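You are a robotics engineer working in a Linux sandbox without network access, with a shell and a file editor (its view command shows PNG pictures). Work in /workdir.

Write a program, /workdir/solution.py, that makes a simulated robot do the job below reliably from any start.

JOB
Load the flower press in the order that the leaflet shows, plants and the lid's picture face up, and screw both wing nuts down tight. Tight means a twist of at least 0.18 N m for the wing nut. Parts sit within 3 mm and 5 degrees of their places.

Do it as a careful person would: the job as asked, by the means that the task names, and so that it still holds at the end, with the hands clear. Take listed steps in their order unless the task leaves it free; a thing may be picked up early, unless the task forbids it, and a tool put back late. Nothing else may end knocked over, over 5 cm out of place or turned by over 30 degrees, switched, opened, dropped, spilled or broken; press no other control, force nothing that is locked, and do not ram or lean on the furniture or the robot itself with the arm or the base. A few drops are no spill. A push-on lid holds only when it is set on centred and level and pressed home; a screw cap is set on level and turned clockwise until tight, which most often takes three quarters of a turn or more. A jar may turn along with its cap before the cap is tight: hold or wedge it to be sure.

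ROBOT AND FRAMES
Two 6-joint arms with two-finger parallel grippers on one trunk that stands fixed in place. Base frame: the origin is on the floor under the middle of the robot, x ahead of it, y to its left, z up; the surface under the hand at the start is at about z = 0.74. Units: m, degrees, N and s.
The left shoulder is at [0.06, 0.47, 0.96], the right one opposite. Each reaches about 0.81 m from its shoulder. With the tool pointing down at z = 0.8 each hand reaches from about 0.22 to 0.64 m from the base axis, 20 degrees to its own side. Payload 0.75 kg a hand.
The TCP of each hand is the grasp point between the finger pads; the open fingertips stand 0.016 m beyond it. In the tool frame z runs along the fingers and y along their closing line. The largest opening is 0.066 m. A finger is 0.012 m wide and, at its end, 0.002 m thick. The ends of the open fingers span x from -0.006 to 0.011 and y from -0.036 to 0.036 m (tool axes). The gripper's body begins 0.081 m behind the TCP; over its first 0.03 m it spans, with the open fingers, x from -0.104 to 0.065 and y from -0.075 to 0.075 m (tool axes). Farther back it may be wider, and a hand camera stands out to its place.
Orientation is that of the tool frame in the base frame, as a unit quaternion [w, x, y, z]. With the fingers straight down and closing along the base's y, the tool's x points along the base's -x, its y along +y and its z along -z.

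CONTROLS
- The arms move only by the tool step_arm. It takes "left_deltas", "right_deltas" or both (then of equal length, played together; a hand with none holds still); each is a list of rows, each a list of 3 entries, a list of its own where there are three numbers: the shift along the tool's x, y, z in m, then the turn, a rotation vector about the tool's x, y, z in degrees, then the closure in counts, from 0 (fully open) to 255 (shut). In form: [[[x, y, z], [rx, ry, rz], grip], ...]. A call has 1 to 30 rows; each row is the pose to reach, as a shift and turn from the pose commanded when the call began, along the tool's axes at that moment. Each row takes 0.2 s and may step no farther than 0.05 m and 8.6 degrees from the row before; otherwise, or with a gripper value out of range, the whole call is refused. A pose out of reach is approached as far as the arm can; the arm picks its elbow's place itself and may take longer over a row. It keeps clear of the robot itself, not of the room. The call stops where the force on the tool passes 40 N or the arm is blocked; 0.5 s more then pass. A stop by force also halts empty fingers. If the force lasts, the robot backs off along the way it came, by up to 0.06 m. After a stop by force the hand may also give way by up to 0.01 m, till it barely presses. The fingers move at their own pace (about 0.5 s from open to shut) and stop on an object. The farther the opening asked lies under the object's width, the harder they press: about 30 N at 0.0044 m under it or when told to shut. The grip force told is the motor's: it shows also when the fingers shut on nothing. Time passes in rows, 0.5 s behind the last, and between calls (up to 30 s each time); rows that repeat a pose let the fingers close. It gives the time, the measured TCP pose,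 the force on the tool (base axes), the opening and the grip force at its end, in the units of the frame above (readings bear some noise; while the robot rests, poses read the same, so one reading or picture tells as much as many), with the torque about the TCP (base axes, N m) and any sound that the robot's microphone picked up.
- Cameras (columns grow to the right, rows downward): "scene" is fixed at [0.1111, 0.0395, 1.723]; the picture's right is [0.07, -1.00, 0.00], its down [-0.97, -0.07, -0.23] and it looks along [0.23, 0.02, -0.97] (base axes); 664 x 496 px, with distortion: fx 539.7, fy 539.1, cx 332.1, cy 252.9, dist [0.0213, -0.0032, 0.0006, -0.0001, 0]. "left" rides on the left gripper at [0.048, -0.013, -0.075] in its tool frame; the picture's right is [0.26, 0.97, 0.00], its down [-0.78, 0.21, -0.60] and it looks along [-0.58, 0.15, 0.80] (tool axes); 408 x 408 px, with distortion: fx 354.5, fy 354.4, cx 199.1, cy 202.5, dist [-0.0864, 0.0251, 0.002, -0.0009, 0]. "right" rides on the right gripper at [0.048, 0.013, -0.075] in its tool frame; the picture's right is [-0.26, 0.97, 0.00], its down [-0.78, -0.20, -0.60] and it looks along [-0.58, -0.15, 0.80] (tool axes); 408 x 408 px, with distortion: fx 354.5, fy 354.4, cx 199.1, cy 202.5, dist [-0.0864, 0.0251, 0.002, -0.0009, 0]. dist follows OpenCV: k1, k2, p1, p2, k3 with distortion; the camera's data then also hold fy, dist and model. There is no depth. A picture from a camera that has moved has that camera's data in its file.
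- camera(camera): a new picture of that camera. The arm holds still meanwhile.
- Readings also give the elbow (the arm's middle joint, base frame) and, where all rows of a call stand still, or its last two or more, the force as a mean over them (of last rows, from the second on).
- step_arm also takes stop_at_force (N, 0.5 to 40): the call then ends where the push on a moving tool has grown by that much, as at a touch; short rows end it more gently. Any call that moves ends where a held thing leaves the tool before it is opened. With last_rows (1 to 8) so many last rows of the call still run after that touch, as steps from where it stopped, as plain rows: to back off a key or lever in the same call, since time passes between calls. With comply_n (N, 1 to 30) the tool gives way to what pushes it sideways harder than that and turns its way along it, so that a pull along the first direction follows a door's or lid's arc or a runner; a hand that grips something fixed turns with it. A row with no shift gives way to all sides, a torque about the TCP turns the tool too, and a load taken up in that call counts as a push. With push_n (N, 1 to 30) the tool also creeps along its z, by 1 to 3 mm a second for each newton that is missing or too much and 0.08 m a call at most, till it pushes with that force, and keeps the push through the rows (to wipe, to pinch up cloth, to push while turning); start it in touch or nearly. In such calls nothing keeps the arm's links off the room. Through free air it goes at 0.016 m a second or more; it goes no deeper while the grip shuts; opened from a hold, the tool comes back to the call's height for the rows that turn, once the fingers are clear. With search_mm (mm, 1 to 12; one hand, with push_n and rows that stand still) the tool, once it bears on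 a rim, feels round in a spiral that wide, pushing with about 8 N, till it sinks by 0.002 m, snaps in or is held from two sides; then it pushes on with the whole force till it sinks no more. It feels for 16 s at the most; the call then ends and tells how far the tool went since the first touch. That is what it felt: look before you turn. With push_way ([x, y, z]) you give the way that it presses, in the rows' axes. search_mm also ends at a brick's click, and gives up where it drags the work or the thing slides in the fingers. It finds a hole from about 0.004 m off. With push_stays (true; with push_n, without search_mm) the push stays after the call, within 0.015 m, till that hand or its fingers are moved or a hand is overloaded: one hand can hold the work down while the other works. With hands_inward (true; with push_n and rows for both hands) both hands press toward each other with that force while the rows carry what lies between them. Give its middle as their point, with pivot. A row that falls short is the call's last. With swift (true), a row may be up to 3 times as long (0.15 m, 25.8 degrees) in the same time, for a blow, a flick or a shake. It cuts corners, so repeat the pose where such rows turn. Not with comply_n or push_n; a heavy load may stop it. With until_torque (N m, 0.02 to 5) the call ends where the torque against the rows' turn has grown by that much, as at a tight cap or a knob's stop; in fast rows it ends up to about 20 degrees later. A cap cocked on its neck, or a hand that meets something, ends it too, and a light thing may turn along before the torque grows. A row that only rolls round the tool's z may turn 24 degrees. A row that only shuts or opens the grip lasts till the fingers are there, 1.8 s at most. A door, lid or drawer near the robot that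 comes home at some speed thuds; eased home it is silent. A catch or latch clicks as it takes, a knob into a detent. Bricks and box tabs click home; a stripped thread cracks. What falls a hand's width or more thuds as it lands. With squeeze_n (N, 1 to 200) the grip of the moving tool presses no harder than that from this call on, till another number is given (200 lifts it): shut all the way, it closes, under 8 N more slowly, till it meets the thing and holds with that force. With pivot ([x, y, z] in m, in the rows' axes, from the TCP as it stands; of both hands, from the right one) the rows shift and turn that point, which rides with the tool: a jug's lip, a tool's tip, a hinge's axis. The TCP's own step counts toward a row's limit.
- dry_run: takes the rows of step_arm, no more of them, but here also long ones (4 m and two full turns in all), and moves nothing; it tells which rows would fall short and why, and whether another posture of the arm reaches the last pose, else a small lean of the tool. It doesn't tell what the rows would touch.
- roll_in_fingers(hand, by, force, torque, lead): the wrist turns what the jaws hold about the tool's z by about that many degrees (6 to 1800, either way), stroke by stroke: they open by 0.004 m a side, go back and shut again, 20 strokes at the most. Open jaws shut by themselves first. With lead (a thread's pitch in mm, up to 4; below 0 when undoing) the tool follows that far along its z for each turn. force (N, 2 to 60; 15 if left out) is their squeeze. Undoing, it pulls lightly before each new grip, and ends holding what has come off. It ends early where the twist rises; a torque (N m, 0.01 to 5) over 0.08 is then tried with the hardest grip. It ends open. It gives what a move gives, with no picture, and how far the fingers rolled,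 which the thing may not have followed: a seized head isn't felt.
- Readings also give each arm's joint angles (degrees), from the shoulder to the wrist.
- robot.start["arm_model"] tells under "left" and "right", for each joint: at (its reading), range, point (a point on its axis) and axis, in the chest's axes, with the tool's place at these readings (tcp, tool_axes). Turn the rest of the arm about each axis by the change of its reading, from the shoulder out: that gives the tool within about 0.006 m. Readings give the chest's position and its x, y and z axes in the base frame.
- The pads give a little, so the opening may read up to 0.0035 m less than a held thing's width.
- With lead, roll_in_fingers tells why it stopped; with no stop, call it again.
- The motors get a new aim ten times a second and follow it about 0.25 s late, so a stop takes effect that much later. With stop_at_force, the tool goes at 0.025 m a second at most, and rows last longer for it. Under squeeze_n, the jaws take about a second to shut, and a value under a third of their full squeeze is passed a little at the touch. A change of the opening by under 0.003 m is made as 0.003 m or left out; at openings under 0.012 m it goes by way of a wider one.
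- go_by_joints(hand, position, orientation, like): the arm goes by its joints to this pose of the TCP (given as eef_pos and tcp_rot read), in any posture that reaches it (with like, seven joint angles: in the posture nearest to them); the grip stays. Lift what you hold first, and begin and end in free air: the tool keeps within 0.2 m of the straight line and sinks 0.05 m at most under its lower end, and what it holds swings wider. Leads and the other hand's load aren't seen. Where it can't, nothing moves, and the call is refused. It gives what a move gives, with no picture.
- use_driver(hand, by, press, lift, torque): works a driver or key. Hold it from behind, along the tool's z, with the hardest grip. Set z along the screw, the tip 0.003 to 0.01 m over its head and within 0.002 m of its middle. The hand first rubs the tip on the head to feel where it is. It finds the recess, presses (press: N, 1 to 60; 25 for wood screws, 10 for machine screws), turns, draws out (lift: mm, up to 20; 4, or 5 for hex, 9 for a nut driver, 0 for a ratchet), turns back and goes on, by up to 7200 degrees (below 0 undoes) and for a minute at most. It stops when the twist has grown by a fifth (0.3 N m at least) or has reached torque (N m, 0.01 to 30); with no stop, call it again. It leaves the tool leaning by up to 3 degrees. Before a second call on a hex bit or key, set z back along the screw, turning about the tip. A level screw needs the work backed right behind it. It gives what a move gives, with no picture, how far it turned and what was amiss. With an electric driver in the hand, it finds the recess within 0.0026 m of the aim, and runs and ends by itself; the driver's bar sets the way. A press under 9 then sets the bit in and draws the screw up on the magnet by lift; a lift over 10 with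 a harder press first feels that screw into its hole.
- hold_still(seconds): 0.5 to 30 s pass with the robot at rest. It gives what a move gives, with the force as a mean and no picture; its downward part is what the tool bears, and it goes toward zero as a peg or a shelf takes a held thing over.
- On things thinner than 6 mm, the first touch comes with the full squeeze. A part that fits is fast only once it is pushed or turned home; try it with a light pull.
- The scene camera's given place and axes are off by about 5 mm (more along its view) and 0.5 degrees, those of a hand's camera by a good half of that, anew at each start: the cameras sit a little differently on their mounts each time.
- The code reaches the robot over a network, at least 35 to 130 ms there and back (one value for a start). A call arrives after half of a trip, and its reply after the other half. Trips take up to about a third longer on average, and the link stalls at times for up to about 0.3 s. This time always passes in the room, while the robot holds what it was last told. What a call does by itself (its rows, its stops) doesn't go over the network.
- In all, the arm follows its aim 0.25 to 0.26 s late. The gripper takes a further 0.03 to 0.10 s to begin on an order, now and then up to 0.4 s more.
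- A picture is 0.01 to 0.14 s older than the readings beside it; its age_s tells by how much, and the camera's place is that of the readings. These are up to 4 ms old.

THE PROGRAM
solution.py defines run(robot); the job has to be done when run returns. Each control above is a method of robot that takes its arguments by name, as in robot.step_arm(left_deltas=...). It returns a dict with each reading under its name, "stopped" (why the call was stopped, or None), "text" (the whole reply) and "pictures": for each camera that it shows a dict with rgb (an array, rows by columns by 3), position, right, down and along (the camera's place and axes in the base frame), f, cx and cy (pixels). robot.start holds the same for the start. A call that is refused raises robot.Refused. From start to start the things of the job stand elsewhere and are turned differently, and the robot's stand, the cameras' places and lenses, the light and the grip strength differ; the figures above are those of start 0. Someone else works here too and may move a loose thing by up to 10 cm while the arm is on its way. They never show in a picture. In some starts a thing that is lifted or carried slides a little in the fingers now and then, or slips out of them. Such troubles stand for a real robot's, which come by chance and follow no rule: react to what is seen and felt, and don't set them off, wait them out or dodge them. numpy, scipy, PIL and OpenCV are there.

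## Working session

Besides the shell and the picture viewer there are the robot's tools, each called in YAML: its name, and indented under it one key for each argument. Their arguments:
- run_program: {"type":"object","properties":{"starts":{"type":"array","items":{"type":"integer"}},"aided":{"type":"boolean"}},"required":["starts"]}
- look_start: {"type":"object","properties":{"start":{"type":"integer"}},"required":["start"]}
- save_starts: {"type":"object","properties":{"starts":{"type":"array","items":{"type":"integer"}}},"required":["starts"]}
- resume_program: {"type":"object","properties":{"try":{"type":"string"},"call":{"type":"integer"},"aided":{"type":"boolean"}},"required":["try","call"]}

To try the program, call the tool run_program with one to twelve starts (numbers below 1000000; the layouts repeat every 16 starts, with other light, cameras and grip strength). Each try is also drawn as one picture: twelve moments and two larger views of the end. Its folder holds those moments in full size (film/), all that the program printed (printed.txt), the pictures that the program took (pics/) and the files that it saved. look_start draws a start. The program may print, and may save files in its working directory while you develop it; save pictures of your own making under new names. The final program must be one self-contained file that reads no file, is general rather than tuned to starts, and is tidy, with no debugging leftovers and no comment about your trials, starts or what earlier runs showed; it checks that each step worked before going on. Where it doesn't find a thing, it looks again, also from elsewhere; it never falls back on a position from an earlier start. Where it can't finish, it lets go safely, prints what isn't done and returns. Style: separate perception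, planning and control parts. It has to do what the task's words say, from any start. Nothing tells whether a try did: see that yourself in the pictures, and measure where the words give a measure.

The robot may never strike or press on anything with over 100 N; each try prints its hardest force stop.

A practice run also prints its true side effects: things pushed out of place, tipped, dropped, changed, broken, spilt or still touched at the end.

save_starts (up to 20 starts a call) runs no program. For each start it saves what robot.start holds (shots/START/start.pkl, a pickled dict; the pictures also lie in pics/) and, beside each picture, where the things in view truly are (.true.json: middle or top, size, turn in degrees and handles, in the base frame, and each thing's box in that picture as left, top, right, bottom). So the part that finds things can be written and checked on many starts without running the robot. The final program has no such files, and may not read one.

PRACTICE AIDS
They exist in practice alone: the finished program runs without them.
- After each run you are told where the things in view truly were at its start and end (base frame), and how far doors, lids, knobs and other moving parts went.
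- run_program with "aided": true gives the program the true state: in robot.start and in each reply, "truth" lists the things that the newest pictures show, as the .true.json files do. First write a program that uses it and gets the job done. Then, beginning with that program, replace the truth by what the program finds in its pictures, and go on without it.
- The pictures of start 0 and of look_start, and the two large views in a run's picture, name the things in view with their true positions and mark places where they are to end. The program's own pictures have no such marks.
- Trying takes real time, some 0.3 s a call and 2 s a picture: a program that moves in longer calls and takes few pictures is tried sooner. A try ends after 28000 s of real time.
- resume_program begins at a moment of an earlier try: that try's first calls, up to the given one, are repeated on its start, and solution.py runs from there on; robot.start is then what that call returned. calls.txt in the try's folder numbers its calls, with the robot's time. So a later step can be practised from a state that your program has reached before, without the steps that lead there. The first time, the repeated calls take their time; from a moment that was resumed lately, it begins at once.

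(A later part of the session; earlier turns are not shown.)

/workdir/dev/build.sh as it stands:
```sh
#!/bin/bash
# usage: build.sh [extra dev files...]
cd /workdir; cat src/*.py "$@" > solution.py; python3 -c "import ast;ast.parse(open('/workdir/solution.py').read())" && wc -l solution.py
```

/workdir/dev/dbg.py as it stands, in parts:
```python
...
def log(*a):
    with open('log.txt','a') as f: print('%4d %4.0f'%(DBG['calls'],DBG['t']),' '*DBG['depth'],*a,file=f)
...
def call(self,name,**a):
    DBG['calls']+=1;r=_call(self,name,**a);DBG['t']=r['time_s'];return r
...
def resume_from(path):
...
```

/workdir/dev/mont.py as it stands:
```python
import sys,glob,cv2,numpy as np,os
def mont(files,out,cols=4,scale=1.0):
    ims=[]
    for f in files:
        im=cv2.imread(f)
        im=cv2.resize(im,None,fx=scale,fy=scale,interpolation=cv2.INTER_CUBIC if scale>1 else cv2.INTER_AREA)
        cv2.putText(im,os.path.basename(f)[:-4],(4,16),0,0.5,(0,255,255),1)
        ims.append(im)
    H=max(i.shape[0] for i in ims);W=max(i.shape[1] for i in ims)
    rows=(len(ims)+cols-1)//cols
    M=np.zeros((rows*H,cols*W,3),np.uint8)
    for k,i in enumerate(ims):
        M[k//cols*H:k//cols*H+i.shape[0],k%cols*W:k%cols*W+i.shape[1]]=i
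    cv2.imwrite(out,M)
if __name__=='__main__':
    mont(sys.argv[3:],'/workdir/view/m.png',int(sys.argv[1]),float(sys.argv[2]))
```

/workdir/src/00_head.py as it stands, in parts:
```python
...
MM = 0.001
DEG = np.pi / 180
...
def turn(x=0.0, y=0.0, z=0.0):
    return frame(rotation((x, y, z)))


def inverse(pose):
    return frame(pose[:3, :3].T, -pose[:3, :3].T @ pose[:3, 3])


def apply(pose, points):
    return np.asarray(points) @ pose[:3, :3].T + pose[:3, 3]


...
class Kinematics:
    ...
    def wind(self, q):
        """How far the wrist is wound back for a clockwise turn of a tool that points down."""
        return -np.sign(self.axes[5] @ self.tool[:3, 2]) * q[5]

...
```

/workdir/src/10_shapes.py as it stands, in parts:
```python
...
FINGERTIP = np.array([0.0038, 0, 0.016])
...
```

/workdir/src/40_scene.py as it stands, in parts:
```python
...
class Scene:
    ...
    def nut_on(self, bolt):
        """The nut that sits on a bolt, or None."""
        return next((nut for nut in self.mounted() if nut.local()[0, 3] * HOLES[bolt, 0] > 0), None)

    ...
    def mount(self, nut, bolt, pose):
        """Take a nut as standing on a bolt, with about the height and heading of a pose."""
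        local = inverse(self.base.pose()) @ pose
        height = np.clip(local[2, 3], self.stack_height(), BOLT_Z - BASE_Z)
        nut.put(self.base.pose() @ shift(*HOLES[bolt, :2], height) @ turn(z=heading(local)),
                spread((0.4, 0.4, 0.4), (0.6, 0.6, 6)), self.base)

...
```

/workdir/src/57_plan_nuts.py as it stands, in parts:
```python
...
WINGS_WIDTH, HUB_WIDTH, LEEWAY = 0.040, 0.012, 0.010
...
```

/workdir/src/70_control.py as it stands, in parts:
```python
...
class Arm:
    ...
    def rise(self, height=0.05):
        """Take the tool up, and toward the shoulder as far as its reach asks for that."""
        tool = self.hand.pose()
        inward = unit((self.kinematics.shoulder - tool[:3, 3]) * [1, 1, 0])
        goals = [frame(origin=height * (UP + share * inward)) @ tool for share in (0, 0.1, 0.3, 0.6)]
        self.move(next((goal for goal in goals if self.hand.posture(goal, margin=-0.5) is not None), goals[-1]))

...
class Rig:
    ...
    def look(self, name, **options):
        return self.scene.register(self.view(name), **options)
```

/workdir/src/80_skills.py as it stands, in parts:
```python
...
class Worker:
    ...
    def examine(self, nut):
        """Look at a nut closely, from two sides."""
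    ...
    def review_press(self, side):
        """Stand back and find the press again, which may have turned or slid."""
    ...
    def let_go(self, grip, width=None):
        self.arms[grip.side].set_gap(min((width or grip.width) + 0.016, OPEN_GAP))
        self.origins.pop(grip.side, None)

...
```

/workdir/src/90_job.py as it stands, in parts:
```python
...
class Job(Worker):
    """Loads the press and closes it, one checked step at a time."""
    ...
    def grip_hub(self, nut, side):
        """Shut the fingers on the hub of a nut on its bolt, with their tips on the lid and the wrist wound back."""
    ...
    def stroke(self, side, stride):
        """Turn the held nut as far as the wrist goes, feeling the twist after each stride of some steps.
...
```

View /workdir/runs/042_start24/film.png

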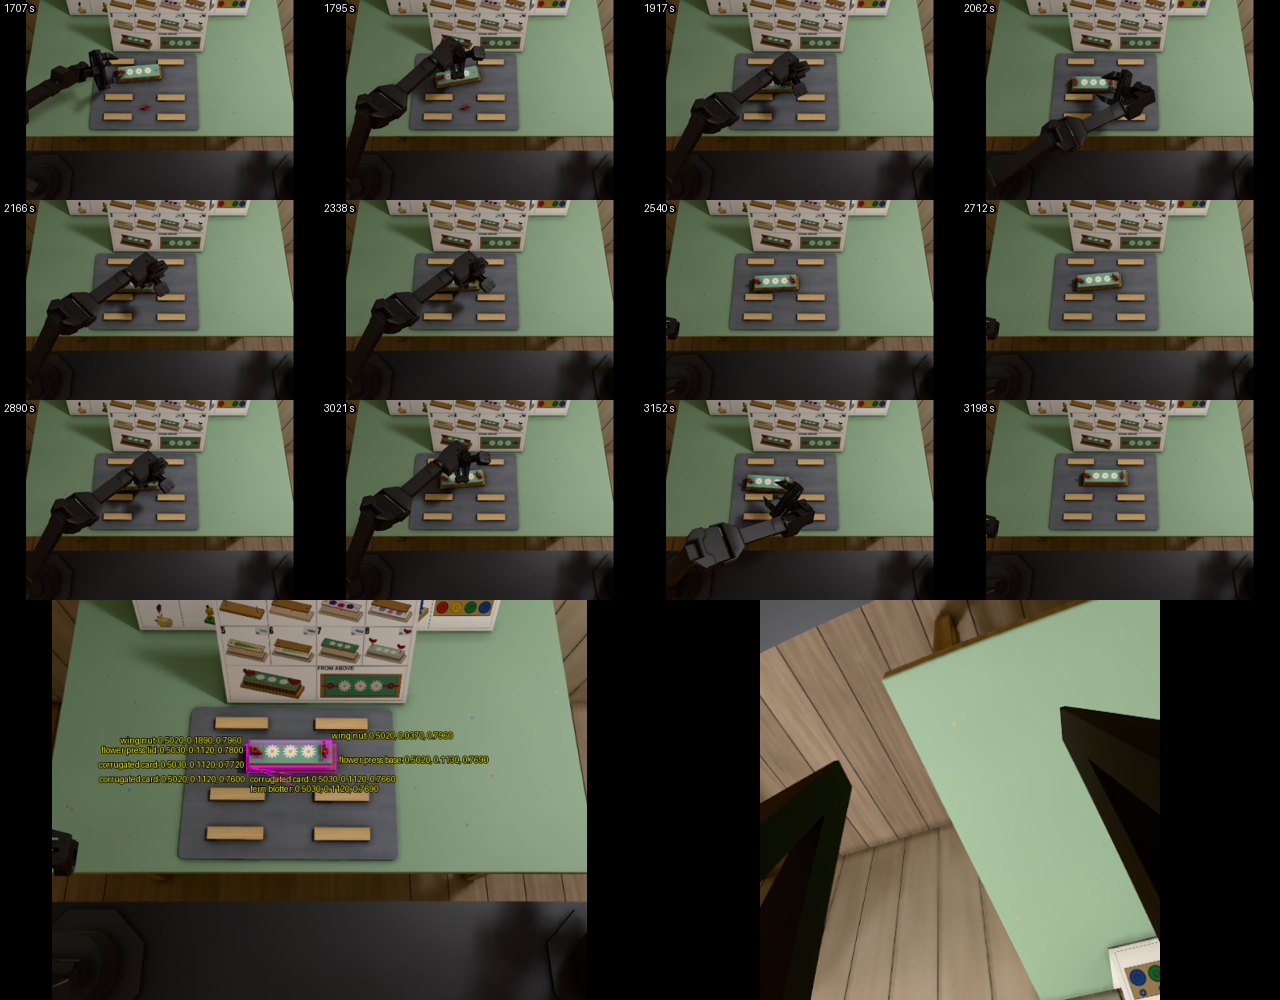

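```bash
cd /workdir; grep " twist \|STROKE\|  vs " runs/042_start24/log.txt | cut -c1-175 | awk '$1<1050' | head -120
```

```text
 722 1717      vs base[-2  1  0] y1 t0/0
 724 1720      vs base[-2  1  0] y1 t0/0
 733 1730    STROKE left 1
 735 1732      twist -0.01 wind 102 gap 14.8 z786.0 [0.9, -0.7, 8.8] base [525 142 769] y-85 |  nut [519 218 796] y-99
 736 1734      twist 0.10 wind 95 gap 14.4 z785.8 [-1.0, 0.1, 9.1] base [525 142 769] y-85 |  nut [519 218 796] y-105
 737 1735      twist 0.06 wind 88 gap 14.4 z785.8 [-0.8, -0.9, 7.6] base [525 142 769] y-85 |  nut [518 218 796] y-112
 738 1736      twist 0.14 wind 81 gap 14.4 z785.8 [-0.6, -1.3, 8.7] base [525 142 769] y-85 |  nut [518 218 796] y-119
 739 1737      twist 0.05 wind 74 gap 14.4 z785.6 [-0.1, -0.2, 9.4] base [524 142 769] y-85 |  nut [518 218 796] y-126
 740 1738      twist 0.13 wind 68 gap 14.4 z785.7 [0.0, -1.0, 10.3] base [524 142 769] y-85 |  nut [518 218 796] y-133
 741 1740      twist 0.08 wind 61 gap 14.4 z785.7 [0.8, -0.2, 10.3] base [524 142 769] y-85 |  nut [518 218 796] y-139
 742 1741      twist 0.07 wind 54 gap 14.4 z785.6 [1.2, -0.9, 10.4] base [524 142 769] y-85 |  nut [518 218 796] y-146
 743 1742      twist 0.12 wind 47 gap 14.4 z785.6 [1.7, -1.1, 8.6] base [524 142 769] y-85 |  nut [518 218 796] y-153
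 744 1743      twist 0.10 wind 40 gap 14.4 z785.5 [0.8, -0.6, 10.7] base [524 142 769] y-85 |  nut [518 218 796] y-160
 745 1744      twist 0.09 wind 33 gap 14.4 z785.5 [1.5, -1.4, 10.6] base [524 143 769] y-85 |  nut [518 218 796] y-167
 746 1746      twist 0.11 wind 26 gap 14.4 z785.5 [0.8, -1.2, 9.7] base [524 143 769] y-85 |  nut [518 218 796] y-174
 747 1747      twist 0.12 wind 19 gap 14.4 z785.5 [-0.1, -1.3, 9.2] base [524 143 769] y-85 |  nut [518 218 796] y179
 748 1748      twist 0.13 wind 12 gap 14.4 z785.5 [1.1, -1.8, 12.3] base [524 143 769] y-85 |  nut [518 218 796] y172
 749 1749      twist 0.05 wind 5 gap 14.4 z785.2 [0.7, -1.6, 12.4] base [524 143 769] y-85 |  nut [518 218 796] y165
 750 1750      twist 0.14 wind -1 gap 14.4 z785.3 [1.6, -2.3, 10.7] base [524 143 769] y-85 |  nut [518 218 796] y159
 751 1752      twist 0.08 wind -8 gap 14.4 z785.3 [2.2, -1.2, 9.8] base [524 143 769] y-85 |  nut [518 218 796] y151
 752 1753      twist 0.09 wind -16 gap 14.4 z785.2 [1.4, -1.6, 12.9] base [524 143 769] y-85 |  nut [518 219 796] y144
 753 1754      twist 0.08 wind -22 gap 14.4 z785.5 [2.6, -1.9, 12.3] base [524 143 769] y-85 |  nut [518 219 796] y138
 754 1755      twist 0.09 wind -29 gap 14.4 z785.5 [2.3, -1.3, 11.3] base [524 143 769] y-86 |  nut [518 219 796] y131
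 755 1756      twist 0.09 wind -36 gap 14.4 z785.4 [1.4, -1.1, 11.6] base [524 143 769] y-86 |  nut [518 219 796] y124
 756 1758      twist 0.10 wind -43 gap 14.4 z785.4 [2.1, -0.5, 12.1] base [524 143 769] y-86 |  nut [518 219 796] y118
 757 1759      twist 0.07 wind -50 gap 14.0 z785.2 [0.8, -2.1, 11.3] base [524 143 769] y-86 |  nut [518 219 796] y118
 758 1760      twist 0.11 wind -57 gap 14.0 z785.2 [1.3, -2.8, 12.6] base [524 143 769] y-86 |  nut [519 219 796] y114
 759 1761      twist 0.08 wind -65 gap 14.0 z785.1 [1.5, -1.7, 11.9] base [524 143 769] y-86 |  nut [519 219 796] y108
 760 1762      twist 0.10 wind -72 gap 14.0 z785.1 [1.2, -1.2, 11.5] base [524 143 769] y-86 |  nut [519 219 796] y101
 761 1764      twist 0.38 wind -78 gap 14.0 z785.2 [-0.4, -0.8, 11.3] base [524 143 769] y-86 |  nut [519 219 796] y96
 762 1765      twist 0.36 wind -80 gap 14.0 z785.2 [1.6, -2.5, 14.2] base [522 143 769] y-87 |  nut [519 219 796] y95
 775 1794      vs base[-1  1  0] y1 t0/0
 777 1797      vs base[-1  1  0] y1 t0/0
 796 1828        vs nut[-1 -1  0] y1 t0/0
 798 1830        vs nut[-1 -1  0] y1 t0/0
 806 1839        vs nut[-1 -1  0] y1 t1/0
 812 1856        vs base[-2  1  0] y1 t0/0 nut[0 1 0] y2 t2/1
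 819 1869        vs nut[ 0  1 -1] y2 t1/3
 822 1872      vs nut[ 0  1 -1] y1 t1/1 base[-2  2  0] y1 t0/1
 830 1895      vs base[-2  0  0] y1 t0/0 nut[ 0  0 -1] y1 t0/0
 832 1900      vs base[1 0 0] y-1 t0/0 nut[ 0  0 -1] y0 t0/0
 835 1904    STROKE left 4
 837 1907      twist 0.06 wind -29 gap 14.8 z786.5 [2.6, -2.1, 11.8] base [471 161 769] y-87 |  nut [475  85 801] y-70
 838 1909      twist 0.07 wind -57 gap 14.8 z786.3 [-0.3, 0.0, 10.6] base [471 161 769] y-87 |  nut [475  85 801] y-98
 839 1911      twist 0.05 wind -85 gap 14.8 z786.3 [3.4, -3.2, 12.8] base [471 161 769] y-87 |  nut [475  85 801] y-126
 840 1913      twist 0.07 wind -113 gap 14.8 z786.3 [2.5, -2.5, 10.0] base [471 161 769] y-87 |  nut [475  85 800] y-154
 845 1916      vs base[ 1 -7  0] y-0 t0/0 nut[ 0 -7 -2] y25 t0/0
 874 1999    vs nut[-2  1  0] y73 t0/0 nut[ 0  1 -1] y-1 t1/0
 880 2029    vs nut[-1  1  0] y0 t0/0
 885 2040      vs base[-1  1  0] y1 t0/0
 887 2043      vs base[-1  1  0] y1 t0/0
 906 2074      vs base[-1  1  0] y1 t0/0
 908 2076      vs base[-1  1  0] y1 t0/0
 917 2086    STROKE left 4
 919 2089      twist 0.04 wind 38 gap 14.8 z787.5 [0.6, 0.0, 12.3] base [472 163 769] y-91 |  nut [473 239 796] y-165 |  nut [470  87 800] y175
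 920 2090      twist 0.05 wind 10 gap 14.8 z787.2 [0.4, -0.8, 15.2] base [472 163 769] y-91 |  nut [473 239 796] y-157 |  nut [471  87 800] y147
 921 2092      twist 0.08 wind -18 gap 14.8 z787.3 [0.6, -0.1, 15.6] base [472 163 769] y-91 |  nut [473 239 796] y-156 |  nut [471  87 800] y119
 922 2094      twist 0.06 wind -46 gap 14.8 z787.5 [-0.8, 0.6, 13.5] base [472 163 769] y-91 |  nut [473 239 796] y-156 |  nut [471  87 800] y91
 923 2096      twist 0.09 wind -74 gap 14.8 z787.1 [1.2, -0.7, 14.6] base [472 163 769] y-91 |  nut [473 239 796] y-156 |  nut [471  87 800] y63
 924 2098      twist 0.07 wind -102 gap 14.8 z787.1 [0.3, 0.3, 15.0] base [472 163 769] y-91 |  nut [473 239 796] y-156 |  nut [471  87 800] y35
 929 2102      vs base[-2  2  0] y1 t0/0 nut[ 0  0 -1] y1 t2/0
 932 2112      vs base[-1  3  0] y1 t0/0 nut[-1  1 -1] y0 t2/0
 936 2117    STROKE left 4
 938 2120      twist 0.07 wind 50 gap 14.8 z786.2 [-0.3, -0.5, 9.1] base [471 164 769] y-91 |  nut [472 240 796] y-129 |  nut [470  88 800] y8
 939 2122      twist 0.08 wind 22 gap 14.8 z786.2 [0.0, 0.5, 8.9] base [471 164 769] y-91 |  nut [471 240 796] y-128 |  nut [470  88 800] y-20
 940 2124      twist 0.08 wind -6 gap 14.8 z786.2 [-1.7, 1.0, 8.7] base [471 164 769] y-91 |  nut [471 240 796] y-128 |  nut [470  88 800] y-48
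 941 2126      twist 0.09 wind -33 gap 14.8 z785.7 [-1.8, 0.5, 8.2] base [471 164 769] y-91 |  nut [472 240 796] y-128 |  nut [470  88 800] y-76
 942 2128      twist 0.08 wind -60 gap 14.8 z785.7 [1.7, -2.3, 11.8] base [471 164 769] y-91 |  nut [472 240 796] y-128 |  nut [470  88 800] y-104
 943 2129      twist 0.10 wind -87 gap 14.8 z785.7 [2.4, -2.3, 11.7] base [471 164 769] y-91 |  nut [472 240 796] y-128 |  nut [470  88 800] y-131
 944 2131      twist 0.09 wind -115 gap 14.8 z785.6 [2.2, -4.0, 11.7] base [471 164 769] y-91 |  nut [472 240 796] y-128 |  nut [470  88 799] y-160
 949 2135      vs base[0 3 0] y1 t0/0 nut[ 0  1 -1] y1 t1/0
 952 2146      vs base[0 4 0] y1 t0/0 nut[ 0  1 -1] y1 t1/0
 955 2150    STROKE left 4
 957 2153      twist 0.07 wind 37 gap 14.8 z786.7 [-0.2, -1.4, 11.9] base [469 165 769] y-91 |  nut [471 241 796] y-127 |  nut [468  89 799] y172
 958 2154      twist 0.05 wind 8 gap 14.8 z786.7 [2.1, -1.4, 12.7] base [469 165 769] y-91 |  nut [471 241 796] y-126 |  nut [468  89 799] y144
 959 2156      twist 0.06 wind -19 gap 14.8 z786.5 [0.8, -1.4, 12.3] base [469 165 769] y-91 |  nut [471 241 796] y-126 |  nut [468  89 799] y116
 960 2158      twist 0.04 wind -48 gap 14.8 z786.5 [1.9, -3.0, 11.4] base [469 165 769] y-91 |  nut [471 241 796] y-125 |  nut [468  89 799] y88
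 961 2160      twist 0.04 wind -76 gap 14.8 z786.4 [2.4, -2.3, 11.6] base [469 165 769] y-91 |  nut [471 241 796] y-125 |  nut [468  89 799] y60
 962 2162      twist 0.03 wind -104 gap 14.8 z786.2 [1.8, -2.0, 11.4] base [469 165 769] y-91 |  nut [471 241 796] y-125 |  nut [468  89 799] y33
 967 2166      vs base[-1  1  0] y1 t0/0 nut[ 0  1 -1] y25 t0/0
 997 2248    vs nut[-2  1  0] y27 t0/0 nut[0 0 0] y3 t7/0
1003 2277    vs nut[-1  1 -1] y1 t1/0
1009 2295      vs base[-1  1  0] y1 t0/0
1011 2298      vs base[-2  1  0] y1 t0/0
1016 2304    STROKE left 1
1018 2306      twist 0.04 wind 67 gap 14.8 z786.9 [-1.4, 1.1, 10.5] base [470 164 769] y-91 |  nut [471 240 796] y-123 |  nut [469  88 799] y26
1019 2308      twist 0.04 wind 61 gap 14.8 z786.9 [0.5, -0.1, 9.9] base [470 164 769] y-91 |  nut [471 240 796] y-123 |  nut [469  88 799] y19
1020 2309      twist 0.07 wind 54 gap 14.8 z786.8 [-0.1, -0.7, 10.5] base [470 164 769] y-91 |  nut [471 240 796] y-123 |  nut [469  88 799] y12
1021 2310      twist 0.04 wind 47 gap 14.8 z786.8 [-0.6, -0.6, 10.0] base [470 165 769] y-91 |  nut [471 241 796] y-123 |  nut [469  89 799] y5
1022 2311      twist 0.07 wind 40 gap 14.8 z786.9 [-1.1, 0.4, 10.0] base [470 165 769] y-91 |  nut [471 241 796] y-123 |  nut [469  89 799] y-2
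1023 2312      twist 0.06 wind 33 gap 14.8 z786.6 [-1.6, 0.3, 10.7] base [470 165 769] y-91 |  nut [471 241 796] y-123 |  nut [469  89 799] y-9
1024 2314      twist 0.10 wind 26 gap 14.8 z786.6 [-0.7, 0.6, 10.9] base [470 165 769] y-91 |  nut [471 241 796] y-123 |  nut [468  89 799] y-16
1025 2315      twist 0.06 wind 19 gap 14.8 z786.9 [0.1, 0.6, 11.1] base [470 165 769] y-91 |  nut [471 241 796] y-123 |  nut [468  89 799] y-23
1026 2316      twist 0.03 wind 12 gap 14.8 z786.8 [-1.0, -0.5, 14.2] base [470 165 769] y-91 |  nut [471 241 796] y-123 |  nut [469  89 799] y-30
1027 2317      twist 0.07 wind 5 gap 14.8 z786.5 [-0.6, -0.2, 12.3] base [470 165 769] y-91 |  nut [471 241 796] y-123 |  nut [469  89 799] y-37
1028 2318      twist 0.05 wind -2 gap 14.8 z786.4 [-0.8, -2.0, 14.2] base [470 165 769] y-91 |  nut [471 241 796] y-123 |  nut [469  89 799] y-44
1029 2320      twist 0.06 wind -9 gap 14.8 z786.7 [-2.4, 0.8, 11.2] base [470 165 769] y-91 |  nut [471 241 796] y-123 |  nut [469  89 799] y-51
1030 2321      twist 0.08 wind -16 gap 14.8 z786.6 [-2.2, 1.5, 11.9] base [470 165 769] y-91 |  nut [471 241 796] y-123 |  nut [469  89 799] y-58
1031 2322      twist 0.07 wind -23 gap 14.8 z786.5 [-0.7, 0.1, 13.0] base [470 165 769] y-91 |  nut [471 241 796] y-123 |  nut [469  89 799] y-64
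1032 2323      twist 0.06 wind -29 gap 14.8 z786.4 [0.9, -2.7, 12.9] base [470 165 769] y-91 |  nut [471 241 796] y-123 |  nut [469  89 799] y-71
1033 2324      twist 0.06 wind -36 gap 14.8 z786.5 [-2.7, 1.7, 11.7] base [470 165 769] y-91 |  nut [471 241 796] y-123 |  nut [469  89 799] y-78
1034 2326      twist 0.07 wind -43 gap 14.8 z786.5 [-0.8, 0.3, 12.5] base [470 165 769] y-91 |  nut [471 241 796] y-123 |  nut [469  89 799] y-85
1035 2327      twist 0.08 wind -50 gap 14.8 z786.5 [-1.4, -0.6, 13.4] base [470 165 769] y-91 |  nut [471 241 796] y-123 |  nut [469  89 799] y-92
1036 2328      twist 0.07 wind -57 gap 14.8 z786.4 [-1.4, 0.4, 12.2] base [470 165 769] y-91 |  nut [471 241 796] y-123 |  nut [469  89 799] y-99
1037 2329      twist 0.07 wind -64 gap 14.8 z786.4 [-0.2, 0.2, 12.1] base [470 165 769] y-91 |  nut [471 241 796] y-123 |  nut [469  89 799] y-106
1038 2330      twist 0.11 wind -71 gap 14.8 z786.5 [-1.2, 0.3, 12.4] base [470 165 769] y-91 |  nut [471 241 796] y-122 |  nut [469  89 799] y-113
1039 2332      twist 0.07 wind -77 gap 14.8 z786.3 [0.6, -1.3, 13.7] base [470 165 769] y-91 |  nut [471 241 796] y-122 |  nut [469  89 799] y-120
1040 2333      twist 0.04 wind -85 gap 14.8 z786.3 [-1.3, 1.7, 10.8] base [470 165 769] y-91 |  nut [471 241 796] y-122 |  nut [469  89 799] y-127
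1041 2334      twist 0.09 wind -91 gap 14.8 z786.4 [-1.7, 1.1, 11.3] base [470 165 769] y-91 |  nut [471 241 796] y-122 |  nut [469  89 799] y-134
1046 2338      vs base[-10  12   0] y-3 t0/0 nut[-13  12  -1] y21 t0/0
```

```bash
cd /workdir; grep " twist \|STROKE\|  vs \|SLIDE\|SCREW\|EXAM\|=>" runs/042_start24/log.txt | cut -c1-175 | awk '$1>1230' | awk '/twist/{n++; if(n%3 && $4<0.2) next} {print}' | head -120; python3 dev/mont.py 4 0.52 runs/042_start24/v084[45]_*.jpg runs/042_start24/v096[67]_*.jpg runs/042_start24/v104[56]_*.jpg runs/042_start24/v0952_*.jpg runs/042_start24/v0932_*.jpg
```

```text
1237 2770  => base@[483 152 758] t0 nut@[476 228 786] t0 nut@[492  75 788] t2
1237 2770    vs nut[0 1 0] y25 t0/0 nut[1 0 0] y-0 t2/0
1237 2770  EXAMINE nut@[492  75 788] t2
1243 2798  => nut@[491  76 787] t0
1243 2798    vs nut[ 1  1 -1] y1 t0/0
1243 2798  SLIDE_PRESS [-50. -30.   0.]
1248 2809      vs base[0 0 0] y1 t0/0
1250 2812      vs base[0 0 0] y1 t0/0
1265 2832  SCREW_DOWN 1 left
1270 2845      vs base[0 1 0] y0 t0/0
1272 2847      vs base[0 1 0] y0 t0/0
1277 2853    STROKE left 1
1281 2858      twist 0.09 wind 67 gap 14.8 z786.0 [-0.6, 1.2, 10.4] base [472 163 769] y-91 |  nut [473 239 796] y-122 |  nut [471  87 797] y-157
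1284 2862      twist 0.07 wind 46 gap 14.8 z785.8 [-0.2, 0.4, 10.3] base [472 163 769] y-91 |  nut [473 239 796] y-122 |  nut [471  87 797] y-177
1287 2865      twist 0.05 wind 24 gap 14.8 z786.2 [1.0, 0.3, 11.3] base [472 163 769] y-91 |  nut [473 239 796] y-122 |  nut [471  87 797] y161
1290 2869      twist 0.05 wind 4 gap 14.8 z786.1 [-0.5, 1.0, 11.1] base [472 163 769] y-91 |  nut [473 239 796] y-122 |  nut [471  87 797] y141
1293 2872      twist 0.06 wind -17 gap 14.8 z785.9 [-1.9, 1.6, 10.8] base [472 163 769] y-91 |  nut [473 239 796] y-122 |  nut [471  87 797] y120
1296 2876      twist 0.09 wind -38 gap 14.8 z785.8 [-1.2, -0.3, 8.3] base [472 163 769] y-91 |  nut [473 239 796] y-122 |  nut [471  87 797] y99
1299 2880      twist 0.08 wind -59 gap 14.8 z785.7 [-1.0, 0.6, 9.0] base [472 164 769] y-91 |  nut [474 240 796] y-122 |  nut [471  88 797] y78
1302 2883      twist 0.08 wind -80 gap 14.8 z785.6 [0.0, -0.4, 9.6] base [473 164 769] y-91 |  nut [474 240 796] y-122 |  nut [471  88 797] y57
1309 2890      vs base[0 2 0] y1 t0/0 nut[1 0 0] y0 t3/0
1312 2900      vs base[0 3 0] y0 t0/0 nut[1 1 0] y1 t3/0
1316 2905    STROKE left 1
1318 2907      twist 0.06 wind 81 gap 14.8 z785.8 [-0.5, 0.6, 8.5] base [479 151 769] y-89 |  nut [478 227 796] y-120 |  nut [481  75 797] y39
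1321 2911      twist 0.11 wind 59 gap 14.8 z786.1 [-0.8, 1.4, 9.9] base [479 151 769] y-89 |  nut [477 227 796] y-120 |  nut [481  75 797] y18
1324 2914      twist 0.10 wind 39 gap 14.8 z786.2 [-2.6, 2.1, 11.2] base [479 152 769] y-89 |  nut [477 228 796] y-120 |  nut [481  76 797] y-3
1327 2918      twist 0.12 wind 18 gap 14.8 z785.9 [-2.4, 1.8, 10.9] base [479 152 769] y-89 |  nut [477 228 796] y-120 |  nut [481  76 797] y-23
1330 2922      twist 0.09 wind -2 gap 14.8 z785.9 [-1.0, -0.6, 11.2] base [479 152 769] y-89 |  nut [478 228 796] y-120 |  nut [481  76 797] y-44
1333 2925      twist 0.13 wind -23 gap 14.8 z786.0 [-3.6, -0.1, 10.3] base [479 152 769] y-89 |  nut [478 228 796] y-120 |  nut [481  76 797] y-65
1336 2929      twist 0.13 wind -43 gap 14.8 z785.9 [-0.2, -0.9, 11.9] base [479 152 769] y-89 |  nut [478 228 796] y-120 |  nut [481  76 797] y-86
1339 2933      twist 0.15 wind -63 gap 14.8 z785.7 [-2.4, 1.6, 9.4] base [480 152 769] y-89 |  nut [478 228 796] y-120 |  nut [481  76 797] y-107
1342 2936      twist 0.15 wind -84 gap 14.8 z785.8 [2.4, -2.2, 12.1] base [480 152 769] y-89 |  nut [479 228 796] y-120 |  nut [481  76 797] y-128
1348 2941      vs base[-2  2  0] y2 t0/0 nut[ 1  0 -1] y1 t2/0
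1351 2952      vs base[-1  3  0] y1 t0/0 nut[ 1  0 -1] y1 t2/0
1354 2956    STROKE left 1
1357 2960      twist 0.06 wind 78 gap 14.8 z786.1 [-0.1, 0.5, 7.3] base [488 138 769] y-86 |  nut [483 214 796] y-117 |  nut [493  63 796] y-145
1360 2963      twist 0.06 wind 57 gap 14.8 z785.9 [3.3, -1.9, 12.8] base [488 139 769] y-86 |  nut [483 214 796] y-117 |  nut [493  63 796] y-166
1363 2967      twist 0.09 wind 36 gap 14.8 z785.8 [-0.4, 1.1, 9.5] base [488 139 769] y-86 |  nut [483 214 796] y-117 |  nut [493  63 796] y173
1366 2970      twist 0.10 wind 15 gap 14.8 z785.6 [-0.2, 0.0, 11.6] base [488 139 769] y-86 |  nut [483 214 796] y-117 |  nut [493  63 796] y152
1369 2974      twist 0.12 wind -6 gap 14.8 z785.9 [-1.9, 1.8, 8.2] base [488 139 769] y-86 |  nut [483 215 796] y-117 |  nut [493  63 796] y131
1372 2978      twist 0.09 wind -27 gap 14.8 z785.9 [-3.5, 2.0, 9.7] base [488 139 769] y-86 |  nut [483 215 796] y-117 |  nut [492  63 796] y111
1375 2981      twist 0.16 wind -47 gap 14.8 z785.8 [-2.7, 2.1, 10.4] base [488 139 769] y-86 |  nut [483 215 796] y-117 |  nut [492  63 796] y90
1378 2985      twist 0.13 wind -68 gap 14.8 z785.4 [-3.3, 2.1, 9.6] base [488 139 769] y-86 |  nut [483 215 796] y-117 |  nut [492  63 796] y69
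1381 2988      twist 0.14 wind -89 gap 14.8 z785.7 [-1.8, 1.6, 9.3] base [488 139 769] y-87 |  nut [483 215 796] y-117 |  nut [493  63 796] y48
1391 3008  SLIDE_PRESS [-50. -30.   0.]
1396 3021      vs base[1 1 0] y1 t0/0
1398 3023      vs base[1 1 0] y1 t0/0
1415 3046  SCREW_DOWN 1 left
1420 3058      vs base[0 0 0] y0 t0/0
1422 3060      vs base[0 0 0] y0 t0/0
1430 3069    STROKE left 1
1433 3073      twist 0.06 wind 67 gap 14.8 z785.2 [3.0, -3.0, 9.9] base [472 166 769] y-91 |  nut [473 242 796] y-122 |  nut [471  90 796] y24
1436 3077      twist 0.09 wind 46 gap 14.8 z785.2 [-0.9, 0.5, 8.4] base [472 166 769] y-91 |  nut [473 242 796] y-122 |  nut [471  90 796] y3
1439 3080      twist 0.10 wind 26 gap 14.8 z785.3 [0.0, -0.5, 11.2] base [472 166 769] y-91 |  nut [473 242 796] y-122 |  nut [470  90 796] y-18
1442 3084      twist 0.07 wind 5 gap 14.8 z785.4 [0.3, -1.0, 10.9] base [472 167 769] y-91 |  nut [473 243 796] y-122 |  nut [470  91 796] y-39
1445 3088      twist 0.07 wind -16 gap 14.8 z785.1 [1.6, -2.1, 10.5] base [472 167 769] y-91 |  nut [473 243 796] y-122 |  nut [470  91 796] y-60
1448 3091      twist 0.07 wind -37 gap 14.8 z785.3 [0.4, -0.3, 8.9] base [472 167 769] y-91 |  nut [473 243 796] y-122 |  nut [470  91 796] y-81
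1451 3095      twist 0.11 wind -58 gap 14.8 z785.1 [-0.8, -0.5, 10.2] base [472 167 769] y-91 |  nut [473 243 796] y-122 |  nut [470  91 796] y-102
1454 3098      twist 0.13 wind -79 gap 14.8 z785.0 [2.8, -2.7, 11.1] base [472 167 769] y-91 |  nut [473 243 796] y-122 |  nut [470  91 796] y-123
1461 3105      vs base[-1  0  0] y0 t0/0 nut[0 1 0] y1 t2/0
1464 3115      vs base[-1  0  0] y0 t0/0 nut[-1  1  0] y1 t2/0
1470 3122    STROKE left 1
1472 3125      twist 0.10 wind 78 gap 14.4 z786.1 [2.8, -3.5, 11.7] base [466 174 769] y-94 |  nut [472 250 796] y-124 |  nut [461  98 796] y-139
1475 3128      twist 0.05 wind 56 gap 14.0 z785.1 [0.8, -0.7, 9.6] base [466 174 769] y-94 |  nut [472 250 796] y-124 |  nut [460  98 796] y-146
1478 3132      twist 0.09 wind 35 gap 14.0 z785.1 [-1.3, 1.0, 9.4] base [466 174 769] y-94 |  nut [472 250 796] y-124 |  nut [460  99 795] y-166
1481 3136      twist 0.28 wind 14 gap 14.0 z785.3 [-1.1, 0.3, 9.6] base [466 174 769] y-95 |  nut [472 250 796] y-125 |  nut [460  99 795] y-180
1482 3137      twist 0.23 wind 12 gap 14.0 z785.2 [-1.3, -0.2, 12.4] base [466 174 769] y-95 |  nut [472 250 796] y-125 |  nut [460  99 795] y-180
1483 3138      twist 0.34 wind 10 gap 14.4 z785.0 [-0.6, -0.4, 14.4] base [466 174 769] y-95 |  nut [472 250 796] y-125 |  nut [460  99 795] y-180
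1484 3139      twist 0.46 wind 8 gap 14.4 z784.9 [-2.7, 1.3, 16.2] base [466 174 769] y-95 |  nut [472 250 796] y-125 |  nut [460  99 795] y180
1492 3152  SLIDE_PRESS [0. 0. 0.]
1496 3159      vs base[-1  1  0] y1 t0/0
1498 3161      vs base[-1  1  0] y1 t0/0
```

```bash
cd /workdir; tail -1 runs/041_start24/log.txt | tr '}' '\n' | grep -i "nut\|base\|lid" | cut -c1-200; ls runs/042_start24 | grep -v "^v[0-9]" | head -40; ls runs/042_start24/pics | head -8; ls runs/042_start24/pics | wc -l; sed -n 1,12p runs/042_start24/calls.txt | cut -c1-200
```

```text
 798 1805  [{'name': 'flower press base', 'centre': [0.464, 0.16, 0.769], 'size': [0.2, 0.064, 0.046], 'yaw': -130.0, 'tilt': 0, 'foot_top_z': [0.746, 0.792]
, {'name': 'flower press lid', 'centre': [0.463, 0.159, 0.78], 'size': [0.18, 0.056, 0.012], 'yaw': 51.0, 'tilt': 0, 'foot_top_z': [0.774, 0.786]
, {'name': 'wing nut', 'centre': [0.512, 0.218, 0.796], 'size': [0.04, 0.016, 0.021], 'yaw': 53.0, 'tilt': 0, 'foot_top_z': [0.786, 0.807]
, {'name': 'wing nut', 'centre': [0.368, 0.111, 0.756], 'size': [0.04, 0.016, 0.021], 'yaw': 106.0, 'tilt': 0, 'foot_top_z': [0.746, 0.767]
calls.txt
film
film.png
log.txt
moves.txt
pics
printed.txt
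prof.out
s0717.pkl
s0770.pkl
s0791.pkl
s0874.pkl
s0880.pkl
s0901.pkl
s0997.pkl
s1003.pkl
s1076.pkl
s1082.pkl
s1158.pkl
s1164.pkl
s1237.pkl
s1243.pkl
s1265.pkl
s1391.pkl
s1415.pkl
s1492.pkl
solution.py
survey0851.pkl
survey0851_views.pkl
survey0973.pkl
survey0973_views.pkl
survey1052.pkl
survey1052_views.pkl
survey1135.pkl
survey1135_views.pkl
survey1214.pkl
survey1214_views.pkl
1006_left.json
1006_left.png
1007_scene.json
1007_scene.png
1010_left.json
1010_left.png
1024_left.json
1024_left.png
310
1 5.1 s step_arm
2 10.7 s step_arm
3 10.7 s camera
4 13.8 s camera
5 20.5 s step_arm
6 22.4 s step_arm
7 22.5 s camera
8 26.9 s step_arm
9 27.0 s camera
10 33.4 s step_arm
11 34.4 s step_arm
12 34.5 s camera
```

```bash
cd /workdir; ls runs/042_start24/v0[78]*.jpg | sed 's/.*v0//' | tr '\n' ' '; cat > /tmp/crop.py <<'EOF'
import cv2,glob,numpy as np,sys
fs=[f for f in sorted(glob.glob('/workdir/runs/042_start24/v0*_scene.jpg')) if 760<int(f.split('/v')[-1][:4])<935]
ims=[]
for f in fs:
    im=cv2.imread(f)[230:400,330:560].copy();im=cv2.resize(im,None,fx=1.6,fy=1.6,interpolation=cv2.INTER_CUBIC);cv2.putText(im,f.split('/v')[-1][:4],(4,20),0,.7,(0,255,255),2);ims.append(im)
while len(ims)%4: ims.append(ims[0]*0)
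cv2.imwrite('/workdir/view/m.png',np.vstack([np.hstack(ims[i:i+4]) for i in range(0,len(ims),4)]))
EOF
python3 /tmp/crop.py
```

```text
721_left.jpg 722_scene.jpg 724_left.jpg 730_left.jpg 769_left.jpg 770_scene.jpg 774_left.jpg 775_scene.jpg 777_left.jpg 781_left.jpg 790_left.jpg 791_scene.jpg 795_left.jpg 796_scene.jpg 798_left.jpg 802_left.jpg 804_left.jpg 806_left.jpg 811_left.jpg 812_right.jpg 818_left.jpg 819_right.jpg 821_left.jpg 822_right.jpg 829_left.jpg 830_scene.jpg 832_left.jpg 844_left.jpg 845_scene.jpg 855_scene.jpg 858_left.jpg 860_left.jpg 862_left.jpg 867_right.jpg 869_right.jpg 872_right.jpg 877_left.jpg 879_left.jpg 880_left.jpg 884_left.jpg 885_scene.jpg 887_left.jpg 890_left.jpg 
```

View /workdir/view/m.png

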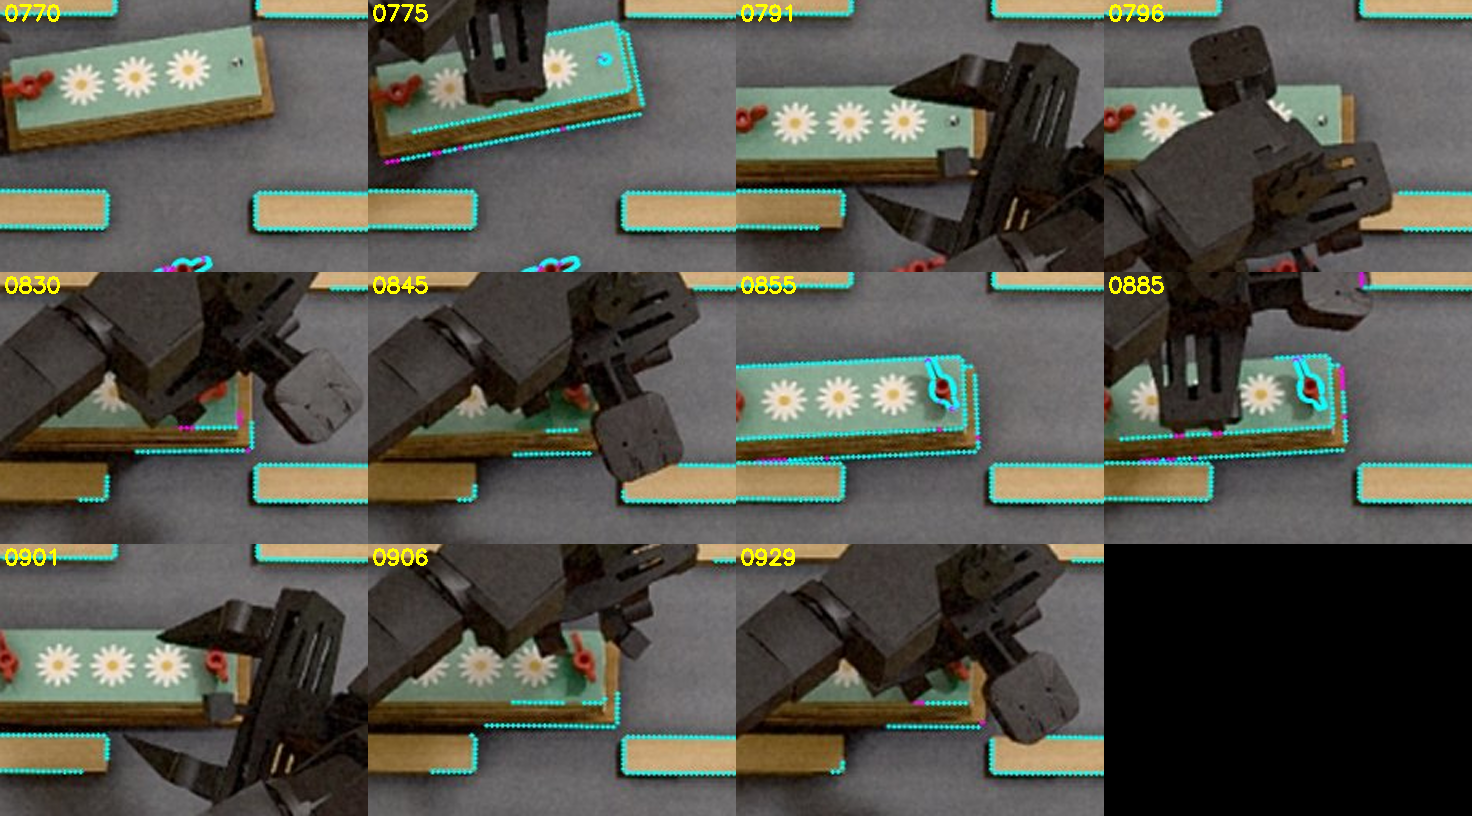

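```bash
cd /workdir; cat > dev/x2.py <<'EOF'

resume_from('/workdir/runs/040_start24/s0717.pkl')
def TT(r):
    t=r.get('truth');t=(t['things'] if isinstance(t,dict) else t) or []
    b=[x for x in t if x['name']=='flower press base'];n=[x for x in t if x['name']=='wing nut' and x['centre'][2]>.78];l=[x for x in t if x['name']=='flower press lid']
    if not b or not n: return '-'
    return 'base %s y%.0f nut z%.0f rel %.0f'%((np.array(b[0]['centre'][:2])*1000).round(),b[0]['yaw'],n[0]['centre'][2]*1000,(n[0]['yaw']-b[0]['yaw'])%360)+(' lid z%.0f t%s'%(l[0]['centre'][2]*1000,l[0]['tilt']) if l else '')
def run(robot):
    global TIGHT
    job=Job(robot);scene=job.scene;side='left';arm=job.arms[side];nut=scene.nut_on(0);h=arm.hand
    def rep(tag):
        r=job.rig.reply;log(tag,'tw %.2f wind %.1f gap %.1f F'%(r[side+'_ft_torque'][2],arm.wind()/DEG,h.gap/MM),r[side+'_ft_force'],'z%.1f'%(apply(h.pose(),FINGERTIP)[2]/MM),TT(r))
    try:
      for TIGHT in (0.26,0.26,0.36):
        for k in range(3):
            grip=job.grip_hub(nut,side);job.rig.look('scene');rep('clasped')
            in_hand=inverse(h.pose())@nut.pose()
            tight=job.stroke(side,1);rep('unpushed')
            pose=h.pose()@in_hand@turn(z=8*DEG)
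            job.rig.call('hold_still',seconds=2);rep('held')
            job.let_go(grip,WINGS_WIDTH);rep('open');scene.mount(nut,0,pose)
            job.rig.call('hold_still',seconds=3);rep('still')
            arm.rise();rep('risen');job.rig.look('scene')
            if tight: break
        for i in range(8):
            job.rig.call('hold_still',seconds=6);rep('wait')
        job.review_press(side);job.examine(nut)
    except Trouble as e: log('!!',e)
EOF
dev/build.sh dev/dbg.py dev/x2.py
```

```text
2740 solution.py
```

resume_program:
  try: "040_start24"
  call: 717
  aided: true

```text
start 24: the program ran to its end; ended at 2075 s after 167 calls; force stops 0; side effects: none; picture: runs/043_start24/film.png
truly, at the start (base frame, m): flower press base middle [0.501, 0.112, 0.769], turned -90.0 degrees; corrugated card middle [0.327, 0.229, 0.757], turned -89.0 degrees; pansy blotter middle [0.325, -0.002, 0.765], turned -91.0 degrees; corrugated card middle [0.415, 0.228, 0.757], turned -92.0 degrees; fern blotter middle [0.414, -0.003, 0.765], turned -89.0 degrees; corrugated card middle [0.587, 0.227, 0.757], turned -89.0 degrees; flower press lid middle [0.372, -0.108, 0.756], turned 29.0 degrees; wing nut middle [0.473, 0.252, 0.753], turned 78.0 degrees; wing nut middle [0.509, -0.127, 0.747], turned -146.0 degrees; flower press board middle [0.451, 0.113, 0.747], turned -90.0 degrees
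truly, at the end (base frame, m): flower press base middle [0.464, 0.165, 0.769], turned -95.0 degrees; corrugated card middle [0.465, 0.165, 0.766], turned -95.0 degrees; pansy blotter middle [0.465, 0.165, 0.763], turned -95.0 degrees; corrugated card middle [0.464, 0.165, 0.76], turned -95.0 degrees; fern blotter middle [0.465, 0.165, 0.769], turned -94.0 degrees; corrugated card middle [0.465, 0.165, 0.772], turned -94.0 degrees; flower press lid middle [0.465, 0.165, 0.78], turned 86.0 degrees; wing nut middle [0.471, 0.241, 0.796], turned -173.0 degrees; wing nut middle [0.368, 0.111, 0.756], turned 106.0 degrees; flower press board middle [0.451, 0.113, 0.747], turned -90.0 degrees; flower press leaflet middle [0.74, 0.055, 0.873], turned -90.0 degrees
```

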